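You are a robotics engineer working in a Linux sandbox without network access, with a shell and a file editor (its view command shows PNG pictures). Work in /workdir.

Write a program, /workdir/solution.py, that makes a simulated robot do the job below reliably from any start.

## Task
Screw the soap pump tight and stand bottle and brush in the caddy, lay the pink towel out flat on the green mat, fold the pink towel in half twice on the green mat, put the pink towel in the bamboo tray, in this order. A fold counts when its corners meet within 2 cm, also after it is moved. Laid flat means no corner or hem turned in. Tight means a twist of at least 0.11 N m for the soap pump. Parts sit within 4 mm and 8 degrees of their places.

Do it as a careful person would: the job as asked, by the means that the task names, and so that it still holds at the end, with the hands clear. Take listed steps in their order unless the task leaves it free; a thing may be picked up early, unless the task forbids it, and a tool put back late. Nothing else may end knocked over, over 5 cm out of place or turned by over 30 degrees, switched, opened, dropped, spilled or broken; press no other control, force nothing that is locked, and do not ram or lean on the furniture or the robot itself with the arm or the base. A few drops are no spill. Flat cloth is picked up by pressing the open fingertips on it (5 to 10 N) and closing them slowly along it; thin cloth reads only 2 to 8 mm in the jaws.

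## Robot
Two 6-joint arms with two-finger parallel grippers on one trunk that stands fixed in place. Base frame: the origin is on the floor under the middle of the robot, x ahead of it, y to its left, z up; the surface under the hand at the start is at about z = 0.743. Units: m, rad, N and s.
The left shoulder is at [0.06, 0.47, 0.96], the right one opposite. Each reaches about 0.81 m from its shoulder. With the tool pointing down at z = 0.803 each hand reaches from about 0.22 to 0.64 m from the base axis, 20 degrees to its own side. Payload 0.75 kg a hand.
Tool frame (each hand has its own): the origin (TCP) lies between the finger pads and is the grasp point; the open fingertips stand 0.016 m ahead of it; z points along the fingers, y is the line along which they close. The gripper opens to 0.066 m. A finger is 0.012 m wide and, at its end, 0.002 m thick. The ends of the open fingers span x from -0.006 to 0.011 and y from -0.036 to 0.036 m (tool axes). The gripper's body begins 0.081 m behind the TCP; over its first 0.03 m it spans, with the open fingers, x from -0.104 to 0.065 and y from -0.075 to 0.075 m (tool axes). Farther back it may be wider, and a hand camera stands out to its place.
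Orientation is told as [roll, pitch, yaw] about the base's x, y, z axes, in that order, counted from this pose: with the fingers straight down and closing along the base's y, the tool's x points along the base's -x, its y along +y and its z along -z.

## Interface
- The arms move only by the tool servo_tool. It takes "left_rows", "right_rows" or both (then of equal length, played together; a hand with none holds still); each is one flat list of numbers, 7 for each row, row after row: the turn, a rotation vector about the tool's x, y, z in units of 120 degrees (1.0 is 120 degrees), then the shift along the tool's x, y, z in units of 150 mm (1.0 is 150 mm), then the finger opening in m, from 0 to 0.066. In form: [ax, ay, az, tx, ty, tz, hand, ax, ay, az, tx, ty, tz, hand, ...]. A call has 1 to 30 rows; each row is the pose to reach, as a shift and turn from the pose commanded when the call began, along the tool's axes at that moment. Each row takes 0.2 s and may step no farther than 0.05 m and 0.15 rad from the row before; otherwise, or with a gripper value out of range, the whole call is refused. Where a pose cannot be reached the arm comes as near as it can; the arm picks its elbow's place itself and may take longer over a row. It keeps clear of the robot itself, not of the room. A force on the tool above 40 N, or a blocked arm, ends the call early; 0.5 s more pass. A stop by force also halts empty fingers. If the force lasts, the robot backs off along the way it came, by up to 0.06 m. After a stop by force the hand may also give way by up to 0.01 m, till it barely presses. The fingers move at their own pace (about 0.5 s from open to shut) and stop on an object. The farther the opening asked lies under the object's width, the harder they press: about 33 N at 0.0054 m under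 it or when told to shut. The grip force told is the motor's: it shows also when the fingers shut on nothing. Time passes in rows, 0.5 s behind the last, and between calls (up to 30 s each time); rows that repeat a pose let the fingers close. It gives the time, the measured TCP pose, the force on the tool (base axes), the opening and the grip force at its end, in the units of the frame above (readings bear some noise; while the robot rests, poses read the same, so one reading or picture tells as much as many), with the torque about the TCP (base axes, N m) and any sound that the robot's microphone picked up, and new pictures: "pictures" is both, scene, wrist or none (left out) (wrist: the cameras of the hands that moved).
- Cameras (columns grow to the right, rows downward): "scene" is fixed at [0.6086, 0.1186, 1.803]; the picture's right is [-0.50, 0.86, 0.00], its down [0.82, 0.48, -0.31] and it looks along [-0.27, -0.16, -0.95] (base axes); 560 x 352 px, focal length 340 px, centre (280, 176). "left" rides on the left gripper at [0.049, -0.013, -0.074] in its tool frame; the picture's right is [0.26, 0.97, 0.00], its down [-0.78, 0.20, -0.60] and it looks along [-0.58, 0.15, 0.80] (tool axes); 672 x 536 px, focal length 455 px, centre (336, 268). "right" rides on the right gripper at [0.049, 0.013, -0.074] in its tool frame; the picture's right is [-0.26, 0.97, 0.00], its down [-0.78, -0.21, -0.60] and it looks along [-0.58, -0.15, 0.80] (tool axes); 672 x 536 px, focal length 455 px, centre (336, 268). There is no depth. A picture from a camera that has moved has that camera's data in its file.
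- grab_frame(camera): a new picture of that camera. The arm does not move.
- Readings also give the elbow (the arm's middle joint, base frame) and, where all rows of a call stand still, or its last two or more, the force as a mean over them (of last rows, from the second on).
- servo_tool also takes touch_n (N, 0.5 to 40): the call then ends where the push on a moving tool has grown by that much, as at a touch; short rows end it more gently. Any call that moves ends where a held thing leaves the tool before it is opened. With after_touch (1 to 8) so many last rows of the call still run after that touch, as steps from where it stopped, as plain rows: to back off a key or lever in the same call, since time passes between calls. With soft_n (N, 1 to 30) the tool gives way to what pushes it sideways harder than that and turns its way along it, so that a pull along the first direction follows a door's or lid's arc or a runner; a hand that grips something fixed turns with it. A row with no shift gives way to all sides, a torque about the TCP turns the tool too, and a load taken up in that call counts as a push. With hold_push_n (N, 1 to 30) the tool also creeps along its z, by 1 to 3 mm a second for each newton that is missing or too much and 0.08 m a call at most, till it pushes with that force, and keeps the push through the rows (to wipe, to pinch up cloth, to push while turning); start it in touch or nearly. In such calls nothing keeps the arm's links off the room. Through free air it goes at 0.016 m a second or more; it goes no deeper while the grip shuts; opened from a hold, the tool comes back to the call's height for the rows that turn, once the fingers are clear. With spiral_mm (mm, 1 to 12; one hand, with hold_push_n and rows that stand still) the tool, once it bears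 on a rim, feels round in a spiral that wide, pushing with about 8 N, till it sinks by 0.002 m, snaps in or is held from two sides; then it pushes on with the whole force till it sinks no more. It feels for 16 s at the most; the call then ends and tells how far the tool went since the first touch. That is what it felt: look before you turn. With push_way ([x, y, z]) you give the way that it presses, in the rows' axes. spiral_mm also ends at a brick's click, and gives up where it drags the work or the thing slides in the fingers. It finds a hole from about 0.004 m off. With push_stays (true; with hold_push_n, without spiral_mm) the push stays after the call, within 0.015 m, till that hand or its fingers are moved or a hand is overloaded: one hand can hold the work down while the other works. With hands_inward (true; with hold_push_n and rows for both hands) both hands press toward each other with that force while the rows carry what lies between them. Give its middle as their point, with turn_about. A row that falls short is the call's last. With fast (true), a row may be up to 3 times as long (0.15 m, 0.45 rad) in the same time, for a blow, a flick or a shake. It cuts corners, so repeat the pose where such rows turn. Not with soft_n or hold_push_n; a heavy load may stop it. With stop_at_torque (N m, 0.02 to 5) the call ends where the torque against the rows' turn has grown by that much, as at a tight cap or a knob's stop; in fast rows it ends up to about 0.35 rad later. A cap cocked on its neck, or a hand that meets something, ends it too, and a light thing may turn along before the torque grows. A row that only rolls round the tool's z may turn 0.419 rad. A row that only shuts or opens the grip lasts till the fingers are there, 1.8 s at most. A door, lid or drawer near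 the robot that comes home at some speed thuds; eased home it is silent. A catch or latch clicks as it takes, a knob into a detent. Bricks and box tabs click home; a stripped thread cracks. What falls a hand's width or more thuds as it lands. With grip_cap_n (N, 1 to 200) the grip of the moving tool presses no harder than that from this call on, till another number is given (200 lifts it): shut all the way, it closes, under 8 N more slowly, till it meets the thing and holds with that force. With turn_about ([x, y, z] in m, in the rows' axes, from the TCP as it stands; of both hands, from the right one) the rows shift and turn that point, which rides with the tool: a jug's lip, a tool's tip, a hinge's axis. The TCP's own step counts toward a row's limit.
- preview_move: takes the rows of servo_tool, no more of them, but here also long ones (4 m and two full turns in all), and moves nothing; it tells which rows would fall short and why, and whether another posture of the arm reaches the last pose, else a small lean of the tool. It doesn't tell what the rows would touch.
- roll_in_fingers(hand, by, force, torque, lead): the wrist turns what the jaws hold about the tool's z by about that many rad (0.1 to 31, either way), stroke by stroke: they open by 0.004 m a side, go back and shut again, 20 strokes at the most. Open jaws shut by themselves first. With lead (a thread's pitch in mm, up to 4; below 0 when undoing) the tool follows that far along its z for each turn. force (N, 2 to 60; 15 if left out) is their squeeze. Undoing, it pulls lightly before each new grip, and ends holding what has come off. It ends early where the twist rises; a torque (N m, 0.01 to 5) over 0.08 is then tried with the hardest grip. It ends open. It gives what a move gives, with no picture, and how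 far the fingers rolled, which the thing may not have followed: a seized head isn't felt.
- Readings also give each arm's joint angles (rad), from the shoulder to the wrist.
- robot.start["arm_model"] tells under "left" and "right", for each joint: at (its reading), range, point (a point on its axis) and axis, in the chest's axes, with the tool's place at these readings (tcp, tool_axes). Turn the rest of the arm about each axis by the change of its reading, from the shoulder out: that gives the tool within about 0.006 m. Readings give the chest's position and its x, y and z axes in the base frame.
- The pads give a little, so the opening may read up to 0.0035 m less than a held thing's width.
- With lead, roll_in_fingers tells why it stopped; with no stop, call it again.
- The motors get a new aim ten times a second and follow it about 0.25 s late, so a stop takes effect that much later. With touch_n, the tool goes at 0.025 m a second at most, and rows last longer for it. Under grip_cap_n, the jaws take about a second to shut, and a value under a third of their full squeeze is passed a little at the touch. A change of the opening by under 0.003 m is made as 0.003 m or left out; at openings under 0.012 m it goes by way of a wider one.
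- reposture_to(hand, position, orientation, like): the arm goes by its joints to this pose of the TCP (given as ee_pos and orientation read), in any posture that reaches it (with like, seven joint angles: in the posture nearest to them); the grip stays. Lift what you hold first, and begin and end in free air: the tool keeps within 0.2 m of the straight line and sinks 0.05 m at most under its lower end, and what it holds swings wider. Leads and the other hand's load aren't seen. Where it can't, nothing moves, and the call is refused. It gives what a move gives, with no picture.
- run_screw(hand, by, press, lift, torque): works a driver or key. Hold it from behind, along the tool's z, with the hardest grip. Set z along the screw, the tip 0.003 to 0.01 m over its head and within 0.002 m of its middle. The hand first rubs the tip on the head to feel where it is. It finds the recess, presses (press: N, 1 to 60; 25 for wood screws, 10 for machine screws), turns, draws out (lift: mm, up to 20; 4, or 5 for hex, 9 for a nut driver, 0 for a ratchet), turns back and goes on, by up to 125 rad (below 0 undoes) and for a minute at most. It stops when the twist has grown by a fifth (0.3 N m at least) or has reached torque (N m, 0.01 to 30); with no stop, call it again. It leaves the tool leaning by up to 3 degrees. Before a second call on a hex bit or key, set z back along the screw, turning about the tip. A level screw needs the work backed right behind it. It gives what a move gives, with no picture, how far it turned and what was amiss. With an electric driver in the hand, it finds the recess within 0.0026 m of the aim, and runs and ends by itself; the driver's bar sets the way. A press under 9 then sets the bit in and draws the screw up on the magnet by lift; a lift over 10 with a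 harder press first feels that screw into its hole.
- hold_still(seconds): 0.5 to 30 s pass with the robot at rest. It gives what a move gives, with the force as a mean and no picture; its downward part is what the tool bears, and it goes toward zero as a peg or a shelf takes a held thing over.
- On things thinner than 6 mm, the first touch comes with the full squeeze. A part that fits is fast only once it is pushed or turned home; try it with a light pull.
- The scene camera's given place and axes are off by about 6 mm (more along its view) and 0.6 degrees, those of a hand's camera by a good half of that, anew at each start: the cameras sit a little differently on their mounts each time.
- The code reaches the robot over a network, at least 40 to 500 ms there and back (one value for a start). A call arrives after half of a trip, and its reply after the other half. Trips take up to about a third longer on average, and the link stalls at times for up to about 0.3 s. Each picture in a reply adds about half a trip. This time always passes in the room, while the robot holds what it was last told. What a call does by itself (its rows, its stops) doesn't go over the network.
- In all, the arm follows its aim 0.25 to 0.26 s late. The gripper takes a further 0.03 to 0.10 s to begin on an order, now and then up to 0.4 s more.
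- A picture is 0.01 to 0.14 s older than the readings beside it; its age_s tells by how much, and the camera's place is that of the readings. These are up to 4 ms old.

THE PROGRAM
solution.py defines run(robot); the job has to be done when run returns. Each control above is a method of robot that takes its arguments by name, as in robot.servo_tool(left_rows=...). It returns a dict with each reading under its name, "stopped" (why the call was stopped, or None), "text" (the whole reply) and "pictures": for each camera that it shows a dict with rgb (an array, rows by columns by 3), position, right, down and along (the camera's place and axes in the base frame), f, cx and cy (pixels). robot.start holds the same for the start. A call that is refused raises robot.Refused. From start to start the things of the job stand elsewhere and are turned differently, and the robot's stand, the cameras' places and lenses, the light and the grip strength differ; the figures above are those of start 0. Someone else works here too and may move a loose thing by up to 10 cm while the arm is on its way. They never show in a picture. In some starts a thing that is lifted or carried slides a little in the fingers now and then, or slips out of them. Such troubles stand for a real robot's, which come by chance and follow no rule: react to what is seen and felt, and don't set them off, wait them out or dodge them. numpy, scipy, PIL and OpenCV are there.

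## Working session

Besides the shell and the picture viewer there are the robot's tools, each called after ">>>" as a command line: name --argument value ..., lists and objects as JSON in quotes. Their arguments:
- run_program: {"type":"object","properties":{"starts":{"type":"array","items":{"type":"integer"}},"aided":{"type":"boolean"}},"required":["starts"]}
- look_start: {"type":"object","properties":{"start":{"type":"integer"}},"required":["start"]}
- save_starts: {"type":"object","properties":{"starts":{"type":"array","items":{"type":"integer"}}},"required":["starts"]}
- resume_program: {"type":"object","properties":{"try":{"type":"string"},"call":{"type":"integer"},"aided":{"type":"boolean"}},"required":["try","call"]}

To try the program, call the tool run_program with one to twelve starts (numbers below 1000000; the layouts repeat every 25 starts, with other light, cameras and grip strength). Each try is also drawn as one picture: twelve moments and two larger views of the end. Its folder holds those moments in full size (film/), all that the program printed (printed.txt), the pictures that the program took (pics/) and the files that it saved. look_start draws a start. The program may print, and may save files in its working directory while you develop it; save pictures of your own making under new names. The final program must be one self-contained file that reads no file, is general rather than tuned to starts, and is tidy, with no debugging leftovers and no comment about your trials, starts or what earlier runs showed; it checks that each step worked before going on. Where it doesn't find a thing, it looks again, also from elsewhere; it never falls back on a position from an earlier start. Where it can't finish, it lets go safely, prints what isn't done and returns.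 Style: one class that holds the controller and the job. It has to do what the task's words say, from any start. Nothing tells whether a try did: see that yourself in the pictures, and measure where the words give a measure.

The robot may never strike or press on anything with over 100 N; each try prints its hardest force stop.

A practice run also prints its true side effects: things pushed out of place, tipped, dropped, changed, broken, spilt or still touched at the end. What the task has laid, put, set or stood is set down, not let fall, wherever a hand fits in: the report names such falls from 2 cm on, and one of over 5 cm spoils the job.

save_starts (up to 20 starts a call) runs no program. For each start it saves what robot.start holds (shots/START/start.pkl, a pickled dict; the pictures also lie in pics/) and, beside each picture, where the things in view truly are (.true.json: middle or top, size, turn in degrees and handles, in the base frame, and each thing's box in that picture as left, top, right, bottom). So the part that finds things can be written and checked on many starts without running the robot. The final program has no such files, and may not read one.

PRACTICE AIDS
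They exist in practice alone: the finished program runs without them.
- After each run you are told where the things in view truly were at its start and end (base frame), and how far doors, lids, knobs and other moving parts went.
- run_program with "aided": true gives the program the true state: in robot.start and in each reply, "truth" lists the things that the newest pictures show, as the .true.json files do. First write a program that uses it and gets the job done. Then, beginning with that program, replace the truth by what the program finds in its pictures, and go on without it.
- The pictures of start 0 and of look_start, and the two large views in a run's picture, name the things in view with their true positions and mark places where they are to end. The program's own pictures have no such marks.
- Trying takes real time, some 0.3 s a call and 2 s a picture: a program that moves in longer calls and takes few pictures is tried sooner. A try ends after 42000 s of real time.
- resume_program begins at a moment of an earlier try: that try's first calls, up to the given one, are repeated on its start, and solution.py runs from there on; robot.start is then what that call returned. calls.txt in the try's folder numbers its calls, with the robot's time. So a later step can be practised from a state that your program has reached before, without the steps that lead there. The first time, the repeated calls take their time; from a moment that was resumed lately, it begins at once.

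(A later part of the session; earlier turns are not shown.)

```bash
cd /workdir/dev; cat src/m_things.py
```

```text
    # ------------------------------------------------------------ finding the small things

    def drawn(self, view, *shapes):
        """The part of a picture that these things cover, with a margin."""
        parts = [placed(self.things[shape.name], part) for shape in shapes if shape.name in self.things
                 for part in shape.parts + shape.bulk]
        return cv2.dilate(silhouette(view, parts).view(np.uint8), np.ones((7, 7), np.uint8)) > 0

    def notice(self, view, shape, track=False):
        """Notes where a thing rests, if a picture shows it. Tracking, its last pose is tried first."""
        last, pose, quality = self.things.get(shape.name), None, 0
        hidden = self.drawn(view, *[CADDY] * (shape is PUMP))
        if track:
            pose, quality = fit_outline(view, shape, last, CLOSE_BY, hidden)
            pose = at_height(pose[0], last[0][2]), pose[1]
        if quality < 0.75:
            pose = find(view, shape, self.mat, hidden)
            if pose is not None and shape in (PUMP, DISPENSER) and pose[1][2, 2] > 0.9 and view.name != "scene":
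                pose = pose[0], facing_nozzle(view, pose[0] + (shape is DISPENSER) * SCREWED)
        if pose is not None:
            self.things[shape.name] = pose
        self.seen(shape, pose, quality)
        return pose is not None

    def middle(self, shape):
        return placed(self.things[shape.name], shape.middle)

    def upright(self, shape):
        return self.things[shape.name][1][2, 2] > 0.9

    def locate(self, shape):
        """Looks for a thing where it was last, then with the scene camera, then all over the table."""
        def close_look(spot):
            distance = norm((spot - self.arm["left"].links.shoulder)[:2])
            return self.notice(self.watch("left", spot, 0.3, np.clip(2 * distance - 0.45, 0, 0.4)), shape, shape is FILLED)

        if shape.name in self.things and close_look(self.middle(shape)):
            return
        self.park("left")
        if self.notice(self.look("scene"), shape) and close_look(self.middle(shape)):
            return
        for x, y in ((0.3, 0.4), (0.47, 0.4), (0.64, 0.4), (0.64, 0.22), (0.47, 0.22), (0.3, 0.22), (0.3, 0.03), (0.47, 0.03)):
            if close_look(np.array([x, y, TABLE_Z + 0.03])) and close_look(self.middle(shape)):
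                return
        raise RuntimeError(f"the {shape.name} was not found")

    # ------------------------------------------------------------ taking, carrying and setting down

    def columns(self, but):
        """Upright cylinders (x, y, top, radius) that hold the small things, except one."""
        return np.array([[*placed(pose, np.array(middle)) + radius * UP, radius] for name, pose in self.things.items()
                         if SHAPES[name] is not but for middle, radius in SHAPES[name].columns]).reshape(-1, 4)

    def has_room(self, position, axes, opening, shape, margin, hand="left"):
        """Whether a hand can come to a pose from above without touching anything but a thing."""
        if not all(self.within_reach(hand, position + rise * UP, axes) for rise in (0, 0.035)):
            return False
        points, columns = placed((position, axes), gripper_points(opening)), self.columns(shape)
        beside = norm(points[:, None, :2] - columns[:, :2]) - columns[:, 3]
        platform = np.maximum(points[:, 0] - PLATFORM_X, points[:, 2] - PLATFORM_Z)
        own_base = norm((points - self.arm[hand].links.shoulder)[:, :2]) - BASE_RADIUS
        return (np.all(np.maximum(beside, 2 * (points[:, 2:] - columns[:, 2])) > margin)
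                and min(platform.min(), own_base.min()) > margin
                and points[:, 2].min() > ground_height(self.mat, position) + 0.001)

    def upright_grips(self, shape, feet, grip, opening):
        """Tool poses with one common lean that hold a round thing standing at each of several places."""
        for margin in (0.014, 0.007, 0.0):
            for lean in np.radians(sorted(range(-32, 53, 4), key=lambda lean: abs(lean - 1))):
                poses = []
                for foot in feet:
                    frames = (tool_axes(self.outward("left", foot) + spin, lean)
                              for spin in np.radians(sorted(range(-135, 136, 15), key=abs)))
                    options = ((foot + grip[0] * UP - axes @ [PAD_X, 0, grip[1]], axes) for axes in frames)
                    poses.append(next((pose for pose in options if self.has_room(*pose, opening, shape, margin)), None))
                if all(poses):
                    return poses
        raise RuntimeError(f"there is no room to hold the {shape.name}")

    def collar_grip(self, shape, pose, height):
        """A tool pose over the pump's collar, with the nozzle between the fingers."""
        out = self.outward("left", pose[0])
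        for lean in np.radians(np.arange(0, 30, 4)):
            for flip in (0, np.pi):
                axes = tool_axes(out + flip + wrap(heading(pose[1][:, 0]) - out, np.pi), lean, out)
                if self.upright(shape) and self.has_room(pose[0] + height * UP, axes, 0.055, shape, 0.002):
                    return pose[0] + height * UP, axes
        raise RuntimeError(f"there is no room to hold the {shape.name}")

    def take(self, shape, plan, opening, force, hover):
        """Grips a thing with the left hand as a plan for its pose says, following it if it is moved meanwhile."""
        for _ in range(5):
            first = self.things[shape.name]
            spot, frame = plan(first)
            self.travel("left", self.pulled_in("left", spot - hover * frame[:, 2] + 0.012 * frame[:, 0], frame), frame, opening)
            for _ in range(2):
                if not self.notice(self.look("left"), shape, track=True):
                    self.locate(shape)
                    break
                if not alike(first, self.things[shape.name], 0.007, 0.25):
                    break
                swing = about_z(heading((self.things[shape.name][1] @ first[1].T)[:, 0]))
                position, axes = self.middle(shape) + swing @ (spot - placed(first, shape.middle)), swing @ frame
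                self.move("left", position - 0.8 * hover * axes[:, 2], axes)
            else:
                return self.close_on(shape, position, axes, force)
        raise RuntimeError(f"the {shape.name} could not be approached")

    def close_on(self, shape, position, axes, force):
        """The last stretch of a grip, corrected by a look between the fingers."""
        expected = self.things[shape.name]
        stopped = self.move("left", position, axes, step=0.012)
        pose, quality = fit_outline(self.look("left"), shape, expected, CLOSE_BY, reach=0.005)
        self.seen(shape, pose, quality)
        if stopped or quality < 0.4:
            raise RuntimeError(f"the {shape.name} is not between the fingers")
        shift = placed(pose, shape.middle) - placed(expected, shape.middle)
        self.move("left", position + np.clip(shift, [-0.01, -0.01, 0], 0.01))
        self.settle("left", 0.0012, 0.002, 4)
        origin, frame = in_frame(self.pose("left"), pose)
        width = self.set_fingers("left", 0.0, 7, grip_cap_n=force)
        self.say("grip", shape.name, mm(width), mm(origin))
        if abs(width - shape.width) > 0.005:
            raise RuntimeError(f"the {shape.name} could not be gripped")
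        self.held = origin - np.array([0, origin[1] - frame[1, 2] * (origin @ frame[:, 2]), 0]), frame
        self.cargo, self.things[shape.name] = shape, pose

    def foot(self):
        return placed(self.pose("left"), self.held[0])

    def check_hold(self):
        shape = self.cargo
        self.things[shape.name] = compose(self.pose("left"), self.held)
        if self.width("left") < shape.width - 0.008:
            self.cargo = None
            raise RuntimeError(f"the {shape.name} slipped from the fingers")

    def turned_like(self, axes):
        """The left tool's axes, turned about the vertical to face the way these do."""
        first = self.goal("left")[1]
        return about_z(heading((axes @ first.T)[:, 0])) @ first

    def carry(self, position, axes):
        """Carries the held thing to above a tool pose, by the way on which it can stay lowest."""
        shape, (start, first) = self.cargo, self.goal("left")
        columns, swing = self.columns(shape), heading((axes @ first.T)[:, 0])
        spin = self.spin("left") + swing - wrap(self.outward("left", position) - self.outward("left", start))
        swing += wrap(spin) - spin
        body = placed(compose((start, first), self.held), np.vstack(shape.parts + shape.bulk))
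        under, radius = start[2] - body[:, 2].min(), norm((body - self.foot())[:, :2]).max()
        shares = np.linspace(0, 1, 2 + int(max(norm(position - start) / 0.022, abs(swing) / 0.12)))
        frames = [about_z(share * swing) @ first for share in shares]
        aside = np.cross(unit(at_height(position - start, 0)), UP)
        options = []
        for bow in np.linspace(-0.16, 0.16, 9):
            points = start + shares[:, None] * (position - start) + bow * np.sin(np.pi * shares)[:, None] * aside
            feet = points + [frame @ self.held[0] for frame in frames]
            near = norm(feet[:, None, :2] - columns[:, :2]) < columns[:, 3] + radius + 0.02
            floor = np.where(near, columns[:, 2], MAT_Z).max(1, initial=MAT_Z) + 0.015 + under
            floor[-1] = max(floor[-1], position[2])
            points[:, 2] = (floor - 0.02 * np.maximum(np.abs(np.subtract.outer(*[np.arange(len(floor))] * 2)) - 1, 0)).max(1)
            fine = all(self.has_room(point, frame, shape.width, shape, 0.004) for point, frame in zip(points[1:-1], frames[1:-1]))
            options.append((points[:, 2].mean() + 0.05 * abs(bow) + (not fine), points))
        cost, points = min(options, key=lambda option: option[0])
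        if cost > 1.5:
            points = options[4][1]
            points[:, 2] = np.maximum(points[:, 2], columns[:, 2].max() + 0.015 + under)
        path = []
        for point, frame in zip(points, frames):
            path += self.line("left", self.pulled_in("left", point, frame), frame, 0.033, path[-1] if path else None)
        stopped = self.follow({"left": path})
        self.check_hold()
        if stopped:
            raise RuntimeError(f"the way of the {shape.name} was blocked")

    def put_down(self, foot, axes=None):
        """Carries the held thing's foot to a spot of the mat and sets it down there."""
        here, first = self.goal("left")
        if axes is None:
            swing = self.outward("left", foot) - self.outward("left", here) - self.spin("left")
            frames = [about_z(swing + extra) @ first for extra in np.radians(sorted(range(-135, 136, 15), key=abs))]
            axes = next((frame for frame in frames
                         if self.has_room(foot - frame @ self.held[0], frame, OPEN, self.cargo, 0.005)), frames[0])
        self.carry(foot - axes @ self.held[0], axes)
        self.set_down(foot - axes @ self.held[0])

    def set_down(self, position):
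        """Lowers what the left hand holds until it rests, and lets go."""
        shape = self.cargo
        self.move("left", position + 0.008 * UP, step=0.01)
        self.settle("left", 0.003, 0.002, 2)
        self.check_hold()
        self.move("left", position - 0.001 * UP, step=0.003, free=False)
        self.things[shape.name] = compose((position, self.goal("left")[1]), self.held)
        self.let_go()

    def let_go(self):
        """Opens the left hand and draws it back from what stands between its fingers."""
        self.cargo = None
        self.set_fingers("left", min(OPEN, max(self.arm["left"].opening, self.width("left") + 0.022)), 4)
        here, axes = self.goal("left")
        if here[2] < SAFE_Z:
            self.move("left", self.pulled_in("left", here - 0.07 * axes[:, 2], axes), step=0.02)

    def recover(self):
        """After a step has failed: sets down what is held, and gets both hands clear."""
        if self.cargo:
            lying = not self.upright(self.cargo)
            spot = LYING_SPOT + 0.02 * UP if lying else BOTTLE_SPOT if self.cargo in (BOTTLE, DISPENSER) else STANDING_SPOT
            self.resync("left")
            try:
                self.put_down(spot)
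            except RuntimeError:
                pass
        self.let_go()
        if self.goal("right")[0][2] < SAFE_Z:
            self.release_bottle()

    # ------------------------------------------------------------ fitting one thing into another

    def sight(self, base, mouth):
        """Measures the held thing and another in one picture. Returns the offset from its foot to a spot of the other."""
        shape, view = self.cargo, self.look("left")
        self.check_hold()
        pose, quality = fit_outline(view, shape, self.things[shape.name], IN_HAND, reach=0.005)
        self.seen(shape, pose, quality, self.things[shape.name])
        if quality > 0.6:
            self.things[shape.name], self.held = pose, in_frame(self.pose("left"), pose)
        hidden = self.drawn(view, *(other for other in SHAPES.values() if other not in (base, CADDY)))
        pose, quality = fit_outline(view, base, self.things[base.name], CLOSE_BY * [1, 1, 0.5, 1, 1, 0.3], hidden)
        self.seen(base, pose, quality, self.things[base.name])
        if quality > 0.3:
            self.things[base.name] = pose
        elif base is FILLED:
            quality = fit_outline(view, DISPENSER, self.in_hole(DISPENSER, base), CLOSE_BY / 2, self.drawn(view, shape), 0.004)[1] / 2
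        return placed(self.things[base.name], mouth) - self.foot(), quality

    def press_down(self, distance):
        """Lowers the left hand in short steps straight over its spot, until it has gone so far or bears on something."""
        spot = self.goal("left")[0]
        aim = spot.copy()
        for height in np.arange(0.004, distance + 0.008, 0.004):
            aim[2] = spot[2] - height
            stopped = self.move("left", aim, step=0.0021, free=False)
            drift = self.pose("left")[0] - at_height(spot, aim[2])
            if stopped or drift[2] > 0.006:
                return
            aim -= np.clip(0.5 * drift, -0.0008, 0.0008)

    def seat(self, base, mouth, axes, depth, play, aside=0.0):
        """Brings the held thing's foot over an opening of another thing and lowers it in by a depth."""
        def aim(offset):
            frame = self.goal("left")[1]
            frame = turn(turn_between((frame @ self.held[1])[:, 2], UP)) @ frame
            return placed(self.things[base.name], mouth) + offset - frame @ self.held[0], frame

        axes = self.turned_like(axes)
        self.carry(placed(self.things[base.name], mouth) + 0.025 * UP + aside * axes[:, 0] - axes @ self.held[0], axes)
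        self.set_fingers("left", 0.0, 4)
        if self.sight(base, mouth)[1] < 0.3:
            raise RuntimeError(f"the {base.name} is not where it was")
        for nudge in ([0, 0, 0], [0, 0, 0], [1, 0, 0], [-1, 0, 0], [0, 1, 0], [0, -1, 0]):
            self.move("left", *aim(0.014 * UP), step=0.02)
            self.sight(base, mouth)
            self.move("left", *aim(0.005 * UP + play * axes @ nudge), step=0.005)
            self.settle("left", 0.0006, 0.003, 6)
            self.say("settled", mm(self.pose("left")[0] - self.goal("left")[0])); self.truth_line(self.cargo, base)
            self.press_down(depth + 0.005)
            sunk = self.sight(base, mouth)[0]
            self.say("sunk", mm(sunk)); self.truth_line(self.cargo, base)
            if sunk[2] > 0.3 * depth:
                return
        raise RuntimeError(f"the {self.cargo.name} does not go into its place")

    # ------------------------------------------------------------ the pump, the bottle and the brush

    def fetch_bottle(self):
        """Stands the bottle on the mat, where both hands reach it."""
        def grips(pose):
            return self.upright_grips(BOTTLE, [pose[0], BOTTLE_SPOT], (0.06, 0.0), OPEN)

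        self.take(BOTTLE, lambda pose: grips(pose)[0], OPEN, 25, 0.085)
        self.put_down(BOTTLE_SPOT)

    def lay_pump(self):
        """Lays the pump on the mat with its head pointing away from the left shoulder."""
        def plan(pose):
            collar, along = placed(pose, 0.011 * UP), heading(pose[1][:, 2])
            out = self.outward("left", collar)
            for margin in (0.008, 0.0):
                for off, lean in sorted(((off, lean) for off in (0, -15, 15, -30, 30, -75, 75) for lean in range(0, 45, 4)),
                                        key=lambda option: 1.5 * abs(option[0]) + option[1]):
                    axes = tool_axes(along + np.radians(off), np.radians(lean), out)
                    for rise in (0.0, 0.003, 0.006):
                        position = collar + rise * UP - axes @ [PAD_X, 0, 0.007]
                        if self.has_room(position, axes, 0.048, PUMP, margin):
                            return position, axes
            raise RuntimeError("there is no room to hold the soap pump")

        self.take(PUMP, plan, 0.048, 15, 0.06)
        swing = about_z(self.outward("left", LYING_SPOT) - heading(self.things[PUMP.name][1][:, 2]))
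        self.put_down(LYING_SPOT + 0.0195 * UP, swing @ self.goal("left")[1])

    def stand_pump(self):
        """Takes the lying pump with the hand leaning back, and swings it upright."""
        pose = self.things[PUMP.name]
        axes = tool_axes(heading(pose[1][:, 2]), np.radians(-38))
        position = placed(pose, 0.0125 * UP) - axes @ [PAD_X, 0, 0.008]
        self.travel("left", position - 0.04 * axes[:, 2], axes, 0.05)
        self.close_on(PUMP, position, axes, 10)
        frame = tool_axes(self.outward("left", STANDING_SPOT), np.radians(50))
        rim = placed(self.held, lathed((15.7, 0)))
        end = at_height(STANDING_SPOT - frame @ self.held[0], MAT_Z - (rim @ frame.T)[:, 2].min())
        path = self.line("left", position + 0.03 * UP)
        self.follow({"left": path + self.line("left", end + 0.025 * UP, frame, start=path[-1])})
        self.set_down(end)

    def hold_bottle(self, shape):
        """The right hand grips the bottle from the side."""
        pose = self.things[shape.name]
        axes = tool_axes(self.outward("right", pose[0]) + 0.35, np.radians(85))
        grip = 0.066 * UP - axes @ [PAD_X, 0, 0.004]
        self.travel("right", pose[0] + grip - 0.08 * axes[:, 2] + 0.005 * UP, axes, OPEN)
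        for back in (0.04, 0.0):
            pose, quality = fit_outline(self.look("right"), shape, pose, CLOSE_BY * [1, 1, 1.5, 3, 3, 1], reach=0.012)
            self.seen(shape, pose, quality, self.things[shape.name])
            if quality < 0.35:
                raise RuntimeError("the soap bottle is not where it was")
            self.move("right", pose[0] + grip - back * axes[:, 2], step=0.012)
        self.settle("right", tries=3)
        if abs(self.set_fingers("right", 0.0, 7, grip_cap_n=25) - BOTTLE.width) > 0.005:
            raise RuntimeError("the soap bottle could not be held")

    def release_bottle(self):
        self.set_fingers("right", OPEN)
        here, axes = self.goal("right")
        self.move("right", here - 0.08 * axes[:, 2], step=0.02)
        self.move("right", at_height(self.goal("right")[0], SAFE_Z))
        self.park("right")

    def put_on_pump(self):
        """Brings the bottle and the pump to the mat, and seats the pump on the bottle's neck."""
        self.locate(BOTTLE)
        if norm((self.things[BOTTLE.name][0] - BOTTLE_SPOT)[:2]) > 0.02:
            self.fetch_bottle()
        for _ in range(4):
            self.locate(PUMP)
            pose = self.things[PUMP.name]
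            if self.upright(PUMP):
                break
            aside = wrap(heading(pose[1][:, 2]) - self.outward("left", LYING_SPOT))
            if abs(aside) < 0.3 and norm((pose[0] - LYING_SPOT)[:2]) < 0.025:
                self.stand_pump()
            else:
                self.lay_pump()
        self.take(PUMP, lambda pose: self.collar_grip(PUMP, pose, COLLAR_GRIP), 0.055, 30, 0.065)
        self.hold_bottle(BOTTLE)
        self.seat(BOTTLE, NECK, tool_axes(self.outward("left", BOTTLE_SPOT) + 0.5), 0.0065, 0.0012)
        del self.things[PUMP.name]
        self.things[DISPENSER.name] = self.things.pop(BOTTLE.name)

    def take_dispenser(self):
        self.take(DISPENSER, lambda pose: self.collar_grip(DISPENSER, pose, SCREWED[2] + COLLAR_GRIP), 0.055, 30, 0.06)

    def regrip_collar(self, spot, back):
        """Opens the left hand, turns it back by an angle, and takes the collar anew with the fingers upright."""
        position = at_height(spot, self.pose("left")[0][2])
        self.set_fingers("left", OPEN)
        self.move("left", position, self.unleaned("left"))
        self.roll("left", -back)
        if not self.arm["left"].sure:
            self.resync("left")
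        self.move("left", position, self.unleaned("left"))
        self.settle("left", 0.0012, 0.002, 3)
        if abs(self.set_fingers("left", 0.0, 6, grip_cap_n=30) - PUMP.width) > 0.005:
            raise RuntimeError("the soap pump could not be gripped")
        self.move("left", position - 0.003 * UP, free=False)

    def tighten(self, spot):
        """Screws the seated pump tight. The hand goes back by half turns, which keep the nozzle between its fingers."""
        if norm(self.goal("left")[1][:2, 2]) > 0.05:
            self.regrip_collar(spot, 0.0)
        stops = 0
        for _ in range(16):
            turned, stopped = self.roll("left", self.roll_room("left")[1], 0.2, stop_at_torque=0.2)
            self.say("stroke %.2f" % turned, mm(self.pose("left")[0]), mm(self.width("left")), (stopped or "")[:90]); self.truth_line(PUMP, BOTTLE)
            if self.width("left") < PUMP.width - 0.005:
                raise RuntimeError("the soap pump slipped from the fingers")
            stops = stops + 1 if stopped and turned < 0.6 else int(bool(stopped))
            if stops == 2:
                return
            if not stopped or self.roll_room("left")[1] < 1.0:
                self.regrip_collar(spot, np.pi)
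        raise RuntimeError("the soap pump does not get tight")

    def screw_on_pump(self):
        if DISPENSER.name in self.things:
            self.locate(DISPENSER)
            self.take_dispenser()
            self.cargo = None
            self.hold_bottle(DISPENSER)
        else:
            self.put_on_pump()
            self.cargo = None
        self.state("on")
        self.tighten(self.foot())
        self.let_go()
        self.release_bottle()

    def in_hole(self, shape, caddy):
        return placed(self.things[caddy.name], HOLES[shape.name] - 0.026 * UP), np.eye(3)

    def stand_in_caddy(self, shape, caddy):
        def grips(pose):
            return self.upright_grips(shape, [pose[0], self.in_hole(shape, caddy)[0] + 0.002 * UP], (0.055, 0.006), 0.05)

        self.locate(caddy)
        self.locate(shape)
        if shape is BRUSH:
            self.take(shape, lambda pose: grips(pose)[0], 0.05, 25, 0.06)
            axes = grips(self.things[shape.name])[1][1]
        else:
            self.take_dispenser()
            out = self.outward("left", self.in_hole(shape, caddy)[0])
            axes = tool_axes(out + wrap(heading(self.things[caddy.name][1][:, 1]) - out, np.pi))
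        self.seat(caddy, HOLES[shape.name], axes, 0.026, 0.003, 0.03)
        self.let_go()
        place = self.in_hole(shape, caddy)
        pose, quality = fit_outline(self.look("left"), shape, place, CLOSE_BY)
        self.seen(shape, pose, quality, place)
        if quality < 0.5 or norm(pose[0] - place[0]) > 0.012:
            raise RuntimeError(f"the {shape.name} does not stand in the caddy")

    def fill_caddy(self):
        scene = self.look("scene")
        for shape in (CADDY, BOTTLE, BRUSH, PUMP):
            self.notice(scene, shape)
        self.persist(self.recover, self.screw_on_pump)
        self.steps_done = 1
        self.state("tight")
        self.persist(self.recover, self.stand_in_caddy, DISPENSER, CADDY)
        self.steps_done = 2
        del self.things[DISPENSER.name]
        self.things[FILLED.name] = self.things.pop(CADDY.name)
        self.persist(self.recover, self.stand_in_caddy, BRUSH, FILLED)
        self.rise("left")
```

```bash
cd /workdir/dev; cat /tmp/q1.py; echo ------; cat /tmp/q3.py; echo -----; cat /tmp/q2.py; echo ----; cat devbase.py; cat exp/all1.py; cat /tmp/t2.py
```

```text
import sys,time; sys.path.insert(0,'/workdir/dev')
from pk import *
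import lib
def test(run,shape,name,ns=None,zc=.054):
    vs=pickle.load(open(f'/workdir/runs/{run}/views.pkl','rb'))
    for d in vs:
        if ns and d['n'] not in ns: continue
        T=[t for t in d['truth'] or [] if t['name']==name]
        if not T or d['mat'] is None or d['white'] is None: continue
        v=SimpleNamespace(**d); v.rgb=cv2.imread(f'/workdir/runs/{run}/v/%03d_%s.png'%(v.n,v.name))[...,::-1].copy(); t0=time.time()
        p=find(v,shape,d['mat']); t=T[0]
        print(run,v.n,v.name,'true tilt',t['tilt'],'yaw',t['yaw'],'px',np.int32(project(v,np.array(t['centre']))),'NONE' if p is None else ('up' if stands(p) else 'lying %.0f'%np.degrees(heading(p[1][:,2])))+' err %s'%np.round((placed(p,zc*UP)-t['centre'])*1000),[('U' if stands(q) else 'L')+'%.2f/%.2f'%(o,k) for o,q,k in find.fits],'%.1fs'%(time.time()-t0))
if __name__=='__main__':
    test('027_start219',BOTTLE,'soap bottle',range(10,30))
    test('021_start4',BRUSH,'nail brush',range(48,68),.033)
------
import sys,time,glob,importlib.util; sys.path.insert(0,'/workdir/dev')
from pk import *
import lib
src=''.join(open(f).read() for f in sorted(glob.glob('/tmp/src_027/[a-y]_*.py'))); old=type(sys)('old'); exec(src,old.__dict__)
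n=0
for run in sorted(glob.glob('/workdir/runs/027_*'))[int(sys.argv[1])::2]:
    vs=pickle.load(open(run+'/views.pkl','rb'))
    for d in vs[:75]:
        if d['mat'] is None or d['white'] is None or d['name']=='right': continue
        v=SimpleNamespace(**d); v.rgb=cv2.imread(run+'/v/%03d_%s.png'%(v.n,v.name))[...,::-1].copy(); T={t['name']:t for t in d['truth'] or []}
        on='soap pump' in T and T['soap pump']['centre'][2]>.84
        for sh,name in (('DISPENSER' if on else 'BOTTLE','soap bottle'),('BRUSH','nail brush'),('PUMP','soap pump'),('CADDY','stone caddy')):
            t=T.get(name)
            if not t or t['centre'][2]>{'BRUSH':.778,'PUMP':.77}.get(sh,.799) or (sh in('PUMP','CADDY') and v.n%4): continue
            a=old.find(v,getattr(old,sh),d['mat']); b=find(v,getattr(lib,sh),d['mat']); n+=1
            if (a is None)!=(b is None) or (a is not None and not alike(a,b,.002,.1)):
                zc={'BRUSH':.033,'PUMP':.02,'CADDY':.017}.get(sh,.054); e=lambda p:p and ('U' if stands(p) else 'L',np.round((placed(p,zc*UP)-t['centre'])*1000))
                print(run[-3:],v.n,v.name,sh,'tilt',t['tilt'],'px',np.int32(project(v,np.array(t['centre']))),'old',e(a),'new',e(b),[('U' if stands(q) else 'L')+'%.2f/%.2f'%(o,k) for o,q,k in find.fits],flush=True)
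print(n)
-----
import sys,time; sys.path.insert(0,'/workdir/dev')
from pk import *
ims=[]
for run,ns,shape,name,zc,hd in (('027_start219',(17,19,23,28),BOTTLE,'soap bottle',.054,-84),('021_start4',(55,58),BRUSH,'nail brush',.033,-10)):
  vs=pickle.load(open(f'/workdir/runs/{run}/views.pkl','rb'))
  for n in ns:
    d=vs[n]; v=SimpleNamespace(**d); v.rgb=cv2.imread(f'/workdir/runs/{run}/v/%03d_%s.png'%(v.n,v.name))[...,::-1].copy()
    t=[t for t in d['truth'] if t['name']==name][0]; R=about_z(np.radians(hd))@about_y(np.pi/2); p=(np.array(t['centre'])-R@[0,0,zc]+([0,-.003,0] if shape is BOTTLE else [.005,-.009,0]),R)
    p,q=fit_outline(v,shape,p,ON_TABLE); print(n,q)
    c=project(v,placed(p,zc*UP)); S=160 if v.name!='scene' else 60; k=480/S
    crop=lambda im:cv2.resize(cv2.getRectSubPix(im,(S,S),tuple(map(float,c))),(480,480),interpolation=cv2.INTER_CUBIC)
    im=crop(v.rgb); pts,_=contour(v,[placed(p,x) for x in parts_in_view(shape,p)])
    for x in (project(v,pts)-c)*k+240: cv2.circle(im,tuple(np.int32(x)),1,(0,255,255),-1)
    b,r,bl=colours(v.rgb,v.white,.7); M=np.dstack([opened(m,5 if v.name!='scene' else 3)*255 for m in (shape.masks(b,r,bl)*2)[:3]]).astype(np.uint8)
    ims+=[im,crop(M)]
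tile(ims,4,.75)
----
# ======================= development only =======================
import pickle, time, os, sys
np.set_printoptions(precision=4,suppress=True,linewidth=170)
def mm(v): return np.round(np.asarray(v)*1000,1)
OPTIONS={}
class TimeUp(BaseException): pass
class Dev(Job):
    cap=4500; cycle=0
    def __init__(self,robot):
        self.resumed=robot.start['time_s']>0.5
        self.t0=time.time(); self.lags=[]; self.views=[]; self.verbose=False
        if self.resumed:
            s0=pickle.load(open('/workdir/shots/0/start.pkl','rb')); real=robot.start
            robot.start={**s0,**real,'pictures':s0['pictures'],'arm_model':s0['arm_model']}
        super().__init__(robot)
        try: self.variant=int(os.getcwd().split('start')[-1])
        except Exception: self.variant=0
        self.key='%.4f_%.4f_%.1f'%(robot.start['left_ee_pos'][0],robot.start['right_ee_pos'][1],robot.start['pictures'].get('scene',{}).get('f',0))
        self.truths={t['name']:t for t in robot.start.get('truth',[])}
    def say(self,*a):
        with open('log.txt','a') as f: print('[%5.1f]'%self.reading['time_s'],*a,file=f)
        if a and str(a[0]).isupper() and a[0]!='TOWEL': print('[%5.1f r%4.0f]'%(self.reading['time_s'],time.time()-self.t0),*a,flush=True)
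    def truth(self,name,cam='scene'):
        if cam: self.look(cam)
        return self.truths.get(name)
    def look(self,name):
        v=super().look(name)
        for t in self.reading.get('truth',[]): self.truths[t['name']]=t
        d={k:w for k,w in vars(v).items() if k!='rgb'}; d['t']=self.reading['time_s']; d['truth']=self.reading.get('truth'); d['n']=len(self.views)
        d['pose']={h:self.pose(h) for h in HANDS}; d['white']=self.white.get(name); d['mat']=self.mat; d['width']={h:self.width(h) for h in HANDS}
        os.makedirs('v',exist_ok=True); cv2.imwrite('v/%03d_%s.png'%(d['n'],name),v.rgb[...,::-1]); self.views.append(d); v.n=d['n']
        pickle.dump(self.views,open('views.pkl','wb')); return v
    def follow(self,paths,openings=None,free=True,**o):
        if time.time()-self.t0>self.cap: raise TimeUp()
        before={h:self.read_joints(h) for h in paths}
        s=super().follow(paths,openings,free,**o)
        for h in paths:
            a=self.arm[h]
            if not s and not o and free: self.lags.append((h,before[h],self.read_joints(h),a.command.copy(),a.way.copy(),np.array(paths[h][-2] if len(paths[h])>1 else before[h])-paths[h][-1]))
            if self.verbose or s: self.say(h,len(paths[h]),'at',mm(self.pose(h)[0]),'err',mm(self.pose(h)[0]-forward(a.links,paths[h][-1])[0]),'F',self.reading[h+'_contact_force'],'w',mm(self.width(h)),(s or '')[:200])
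        return s
    def state(self,name):
        pickle.dump({k:v for k,v in vars(self).items() if k not in('variant','robot','reading','t0','views','lags','resumed')},open(name+'.pkl','wb')); self.say('state',name,'time',self.reading['time_s'])
    def restore(self,path): vars(self).update(pickle.load(open('/workdir/runs/'+path+'.pkl','rb')))
    def adopt(self,path,sync=HANDS):
        self.restore(path)
        for h in HANDS:
            a=self.arm[h]; q=self.read_joints(h); a.goal=self.joints(h); a.command=q-sag_and_friction(a.links,q)[0]; a.way=np.zeros(6); a.bias*=0
            a.opening=self.width(h) if self.width(h)>.02 else 0.
            if h in sync: self.resync(h)
    def quick(self):
        f='/workdir/dev/cal/'+self.key+'.pkl'
        if os.path.exists(f):
            c=pickle.load(open(f,'rb')); self.mat,self.scene_error,self.white=c[:3]
            for h in HANDS:
                self.resync(h); self.arm[h].offset,self.arm[h].camera=c[3][h]; self.arm[h].goal=self.arm[h].goal+self.arm[h].offset
            self.follow({h:self.line(h,at_height(self.goal(h)[0],1.05)) for h in HANDS}); self.park(*HANDS)
        else:
            self.calibrate()
            pickle.dump((self.mat,self.scene_error,self.white,{h:(self.arm[h].offset,self.arm[h].camera) for h in HANDS}),open('cal_'+self.key+'.pkl','wb'))
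        self.say('mat',self.mat)
    def tw(self):
        t=self.truth('pink towel')
        if t: self.say('TOWEL',np.int32(mm(t['own_corners'])).tolist(),t['lies_open'],t['top_z'],'tips',[np.int32(mm(self.pose(h)[0]+self.pose(h)[1]@FINGERTIP)).tolist() for h in HANDS],[float(mm(self.width(h))) for h in HANDS])
        return t
    def mark(self,name):
        t=self.truth('pink towel')
        if t: self.say('@'+name,[np.round(mm(t['own_corners']),1).tolist(),{h:mm(self.pose(h)[0]+self.pose(h)[1]@FINGERTIP).tolist() for h in HANDS},{h:float(mm(self.width(h))) for h in HANDS}])
    def true_pose(self,shape):
        t=self.truths.get({'brush':'nail brush','caddy':'stone caddy',FILLED.name:'stone caddy','tray':'bamboo tray',DISPENSER.name:'soap bottle'}.get(shape.name,shape.name))
        return t
    def seen(self,shape,pose,quality=None,before=None):
        t=self.true_pose(shape)
        if pose is None: self.say('  see',shape.name,'NONE'); return
        c=placed(pose,np.array({'soap pump':[.0055,0,.0215],'caddy':[0,0,.017],FILLED.name:[0,0,.017],'brush':[0,0,.033],'tray':[0,0,.011]}.get(shape.name,[0,0,.054])))
        self.say('  see',shape.name,mm(pose[0]).tolist(),'tilt %.0f'%np.degrees(np.arccos(np.clip(pose[1][2,2],-1,1))),'err',t and mm(c-t['centre']).tolist(),'' if quality is None else 'q %.2f'%quality,'' if before is None else 'moved %s'%mm(pose[0]-before[0]).tolist())
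    def truth_line(self,*shapes):
        if not self.truths: return
        self.look('left'); self.say('  true',*[(s.name[-5:],np.int32(mm(t['centre'])).tolist(),t['yaw'],t['tilt']) for s in shapes for t in [self.true_pose(s)] if t],'F',self.reading['left_contact_force'],'T',self.reading['left_ft_torque'])
    def option(self,name,*values):
        v=values[OPTIONS.get(name,lambda n,c:0)(self.variant,self.cycle)%len(values)]; self.say('option',name,v); return v
    def pushing(self): return self.variant%3!=2
    def tail(self):
        return ' | '.join(l for l in self.reading['text'].split('\n') if not l.startswith(('left_','right_','chest','time_s','truth')))[:500]
    def done(self): pickle.dump(self.lags,open('lags.pkl','wb'))
    order=None
    def note_flat(self):
        t=self.truth('pink towel')
        if t:
            C=np.array(t['own_corners']); self.order=[int(np.argmax(C[:,:2]@w)) for w in ([-1,-1],[1,-1],[1,1],[-1,1])]
            self.say('FLAT',t['lies_open'],self.laid_by); self.say('order',self.order); self.mark('flat')
        self.state('flat%d'%self.cycle)
    def report(self,name):
        t=self.truth('pink towel')
        if not t or not self.order: return
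        C=np.array(t['own_corners'])[self.order]; D=norm(C[:,None,:2]-C[:,:2])
        if name=='FOLD1': self.say(name,np.int32(mm([C[2]-C[3],C[1]-C[0]])).tolist())
        else: self.say(name,mm(D.max()),np.int32(mm(C-C[0])).tolist())
    def fold_long(self,*a):
        try: return super().fold_long(*a)
        finally: self.report('FOLD1'); self.state('fold1_%d'%self.cycle)
    def fold_across(self,*a):
        try: self.corner=super().fold_across(*a); return self.corner
        finally: self.report('FOLD2'); self.state('fold2_%d'%self.cycle)
    def stow(self,*a):
        try: return super().stow(*a)
        finally: self.report('TRAY')
    def trouble(self,e):
        import traceback
        self.say('RETRY',repr(e),[f.name for f in traceback.extract_tb(e.__traceback__)][1:]); self.tw()
        if self.steps_done>=3: self.cycle+=1
    def side_looks(self,top):
        try: self.say('side'); self.watch('right',top,.22,.95,1.5)
        except RuntimeError: pass
Failure=RuntimeError
def run(robot):
    j=Dev(robot); j.cap=7000
    j.how=[(0.,200),(-.28,200),(0.,10),(-.28,10)][j.variant%4]; j.say('STACK',j.how)
    try: j.work()
    except TimeUp: j.say('TIMEUP')
import sys,json,glob,time,traceback; sys.path.insert(0,'/workdir/dev')
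from mock import *
lib.fit_outline=lambda v,s,p,*a,**k:(p,1)
class M2(Mock):
    def notice(s,v,sh,track=0):
        if sh is PUMP and s.things[PUMP.name][1][2,2]>.9: s.things[PUMP.name]=(at_height(s.things[PUMP.name][0],MAT_Z),about_z(heading(s.things[PUMP.name][1][:,0])))
        return True
    def seen(s,*a): pass
    def truth_line(s,*a): pass
    def pose(s,h): return s.goal(h)
    def width(s,h): return (.049 if h=='right' else s.w) if s.arm[h].opening==0 else s.arm[h].opening
    def close_on(s,sh,*a): s.w=sh.width; s.o.append('%s %d/%d'%(sh.name[-4:],np.degrees(np.arccos(-a[1][2,2])),np.degrees(s.spin('left')))); return super().close_on(sh,*a)
    def drawn(s,*a): return False
    def resync(s,h): pass
    def recover(s): pass
    def trouble(s,e): raise e
    def roll(s,h,a,*p,**o):
        s.arm[h].command=s.arm[h].goal.copy(); s.n+=1
        if s.n>3: return .1,'tight'
        s.arm[h].goal=s.arm[h].goal+np.r_[np.zeros(5),a*s.arm[h].links.sense[5]]; return a,None
    def roll_room(s,h): s.arm[h].command=s.arm[h].goal.copy(); return super().roll_room(h)
for st in range(25):
    T={t['name']:t for t in json.load(open(glob.glob(f'/workdir/shots/{st}/pics/*scene*.true.json')[0]))['things']}
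    if any(n not in T for n in('soap pump','soap bottle','nail brush','stone caddy')): continue
    j=M2((*T['green mat']['top'][:2],0)); j.loud=st==int(sys.argv[1]); t0=time.time(); j.reading={'right_contact_force':0}; j.o=[]; j.n=0
    P=lambda n:at_height(T[n]['centre'],.74)
    R=about_z(np.radians(T['soap pump']['yaw']-49))@about_y(1.79)@about_z(1.32)
    j.things={'caddy':(P('stone caddy'),about_z(np.radians(T['stone caddy']['yaw']+90))),'soap bottle':(P('soap bottle'),np.eye(3)),'brush':(P('nail brush'),np.eye(3)),'soap pump':(at_height(np.array(T['soap pump']['centre'])-R@[.0055,0,.0215],.7595),R)}
    try:
        j.fill_caddy()
        print(st,'ok t=%.0f cpu %.1f'%(j.t,time.time()-t0),j.o,'maxstep %.2f'%np.abs(np.diff(j.trail['left'],axis=0)).max())
    except Failure as e:
        print(st,'FAIL',e,[f.name for f in traceback.extract_tb(e.__traceback__)],j.o)
```

```bash
cd /workdir/dev; sed -n '/^def match_blob/,/^def silhouette_of/p' /tmp/src_027/b_things.py; sed -n '/^def find/,/^def silhouette_of/p' /tmp/src_027/b_things.py | head -5; grep -n "^PUMP" -A4 /tmp/src_027/b_things.py; cat ed.py; cat mock.py
```

```text
def match_blob(view, shape, blob, visible, mat):
    """The resting poses that put a thing's silhouette on a blob, each after its overlap with it."""
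    middle, pixel, area = shape.middle, centroid(blob), np.count_nonzero(blob)
    options = []
    for origin, axes in shape.poses:
        height = placed((origin, axes), middle)[2]
        height += ground_height(mat, on_plane(view, pixel, TABLE_Z + height))
        spot = on_plane(view, pixel, height)
        drawn = showing(view, shape, (spot - axes @ middle, axes)) & visible
        if not (0.2 < spot[0] < 0.84 and (-0.6 if shape is TRAY else -0.27) < spot[1] < 0.62 and 0.4 < np.count_nonzero(drawn) / area < 2.5):
            break
        pose = on_plane(view, 2 * pixel - centroid(drawn), height) - axes @ middle, axes
        drawn = showing(view, shape, pose) & visible
        options.append((np.count_nonzero(drawn & blob) / np.count_nonzero(drawn | blob), pose))
    return options


def find(view, shape, mat, hidden=False):
    """The pose of a thing that rests on the table in a picture, or None."""
    visible, options = ~(finger_mask(view) | hidden), []
    bright, red, blue = colours(view.rgb, view.white, 0.7)
    for mask in shape.masks(bright, red, blue):
        for blob in blobs(opened(mask & visible, 3 if view.name == "scene" else 5), 25)[:12]:
            blob = silhouette_of(blob)
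            if shape.masks is not amber or np.median(red[blob]) > 0.3:
                options += match_blob(view, shape, blob, visible, mat)
    ranked, options = sorted(options, key=lambda option: -option[0]), []
    for overlap, pose in ranked:
        if overlap > 0.55 and len(options) < 4 and not any(alike(pose, other, 0.004, 0.4) for _, other in options):
            options.append((overlap, pose))
    if shape is CADDY:
        options += [(overlap, (pose[0], pose[1] @ about_z(np.pi))) for overlap, pose in options]
    fits = [(overlap, *fit_outline(view, shape, pose, ON_TABLE, hidden)) for overlap, pose in options]
    _, pose, quality = max(fits, key=lambda fit: fit[0] + 2 * fit[2], default=(0, None, 0))
    return pose if quality > 0.6 else None


def silhouette_of(blob):
def find(view, shape, mat, hidden=False):
    """The pose of a thing that rests on the table in a picture, or None."""
    visible, options = ~(finger_mask(view) | hidden), []
    bright, red, blue = colours(view.rgb, view.white, 0.7)
    for mask in shape.masks(bright, red, blue):
57:PUMP = shape_of("soap pump", [lathed((15.7, 0), (15.7, 17), (13.5, 21)), lathed((4.5, 20), (4.5, 36)),
58-                              lathed((9.7, 33.7), (9.7, 42.8)), rounded_box(13.4, 3, 1, 36.8, 41.8, 13.4)],
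59-                black, [0, -1, 0], resting(0, 0, 0, 12) + resting(0.0195, 1.79, 1.32, 18) + resting(0.0195, 1.79, -1.32, 18),
60-                [([0, 0, 0.012], 0.02), ([0.012, 0, 0.035], 0.016)], 0.031)
61-ROUND_PUMP = shape_of("pump without its nozzle", PUMP.parts[:-1], black, PUMP.contrast, [], [])
def sub(f,*pairs):
    s=open(f).read()
    for a,b in pairs:
        assert a in s,(f,a)
        s=s.replace(a,b)
    open(f,'w').write(s)
def between(f,a,b,new):
    s=open(f).read(); i=s.index(a); k=s.index(b,i+1) if b else len(s)
    open(f,'w').write(s[:i]+new+s[k:])
"""kinematic dry run: perfect arms, no pictures"""
import sys,pickle; sys.path.insert(0,'/workdir/dev')
import lib; from lib import *
np.set_printoptions(precision=3,suppress=True,linewidth=170)
lib.mm=mm=lambda v: np.round(np.asarray(v)*1000,1)
class Mock(Job):
    def __init__(s,mat=(.38,-.005,0)):
        super().__init__(SimpleNamespace(start=pickle.load(open('/workdir/shots/0/start.pkl','rb')))); s.mat=np.array(mat); s.t=0; s.variant=0; s.loud=True
        for h in HANDS: s.arm[h].goal=PARK_POSTURE.copy(); s.arm[h].sure=True
        s.trail={h:[] for h in HANDS}
    def say(s,*a):
        if s.loud: print('[%.1f]'%s.t,*a)
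    def tw(s): return {'own_corners':[s.on_mat(x,y-.02) for x in(-.14,.14) for y in (-.215,.215)]}
    def state(s,n): pass
    def mark(s,n): pass
    def joints(s,h): return s.arm[h].goal
    def pose(s,h): p,R=s.goal(h); return p+.005*UP,R
    def read_joints(s,h): return s.arm[h].goal
    def width(s,h): return max(s.arm[h].opening,.003)
    def play(s,tracks,**o): s.t+=.2*len(next(iter(tracks.values())))+.7
    def follow(s,paths,openings=None,free=True,**o):
        n=max(map(len,paths.values())); s.t+=.2*n+.7
        for h,p in paths.items():
            p=np.array([s.arm[h].goal]+list(p)); s.trail[h]+=list(p); s.arm[h].goal=p[-1]
            if openings and h in openings: s.arm[h].opening=float(np.ravel(openings[h])[-1])
            P,R=s.goal(h); s.say(h,len(p)-1,'tip',mm(P+R@FINGERTIP),'lean %.0f'%np.degrees(np.arccos(-R[2,2])),'q',p[-1],'maxstep %.2f'%np.abs(np.diff(p,axis=0)).max())
    def look(s,name):
        s.t+=.4
        v=s.hand_view(name,s.joints(name)) if name!='scene' else SimpleNamespace(name=name)
        v.n=0; return v
```

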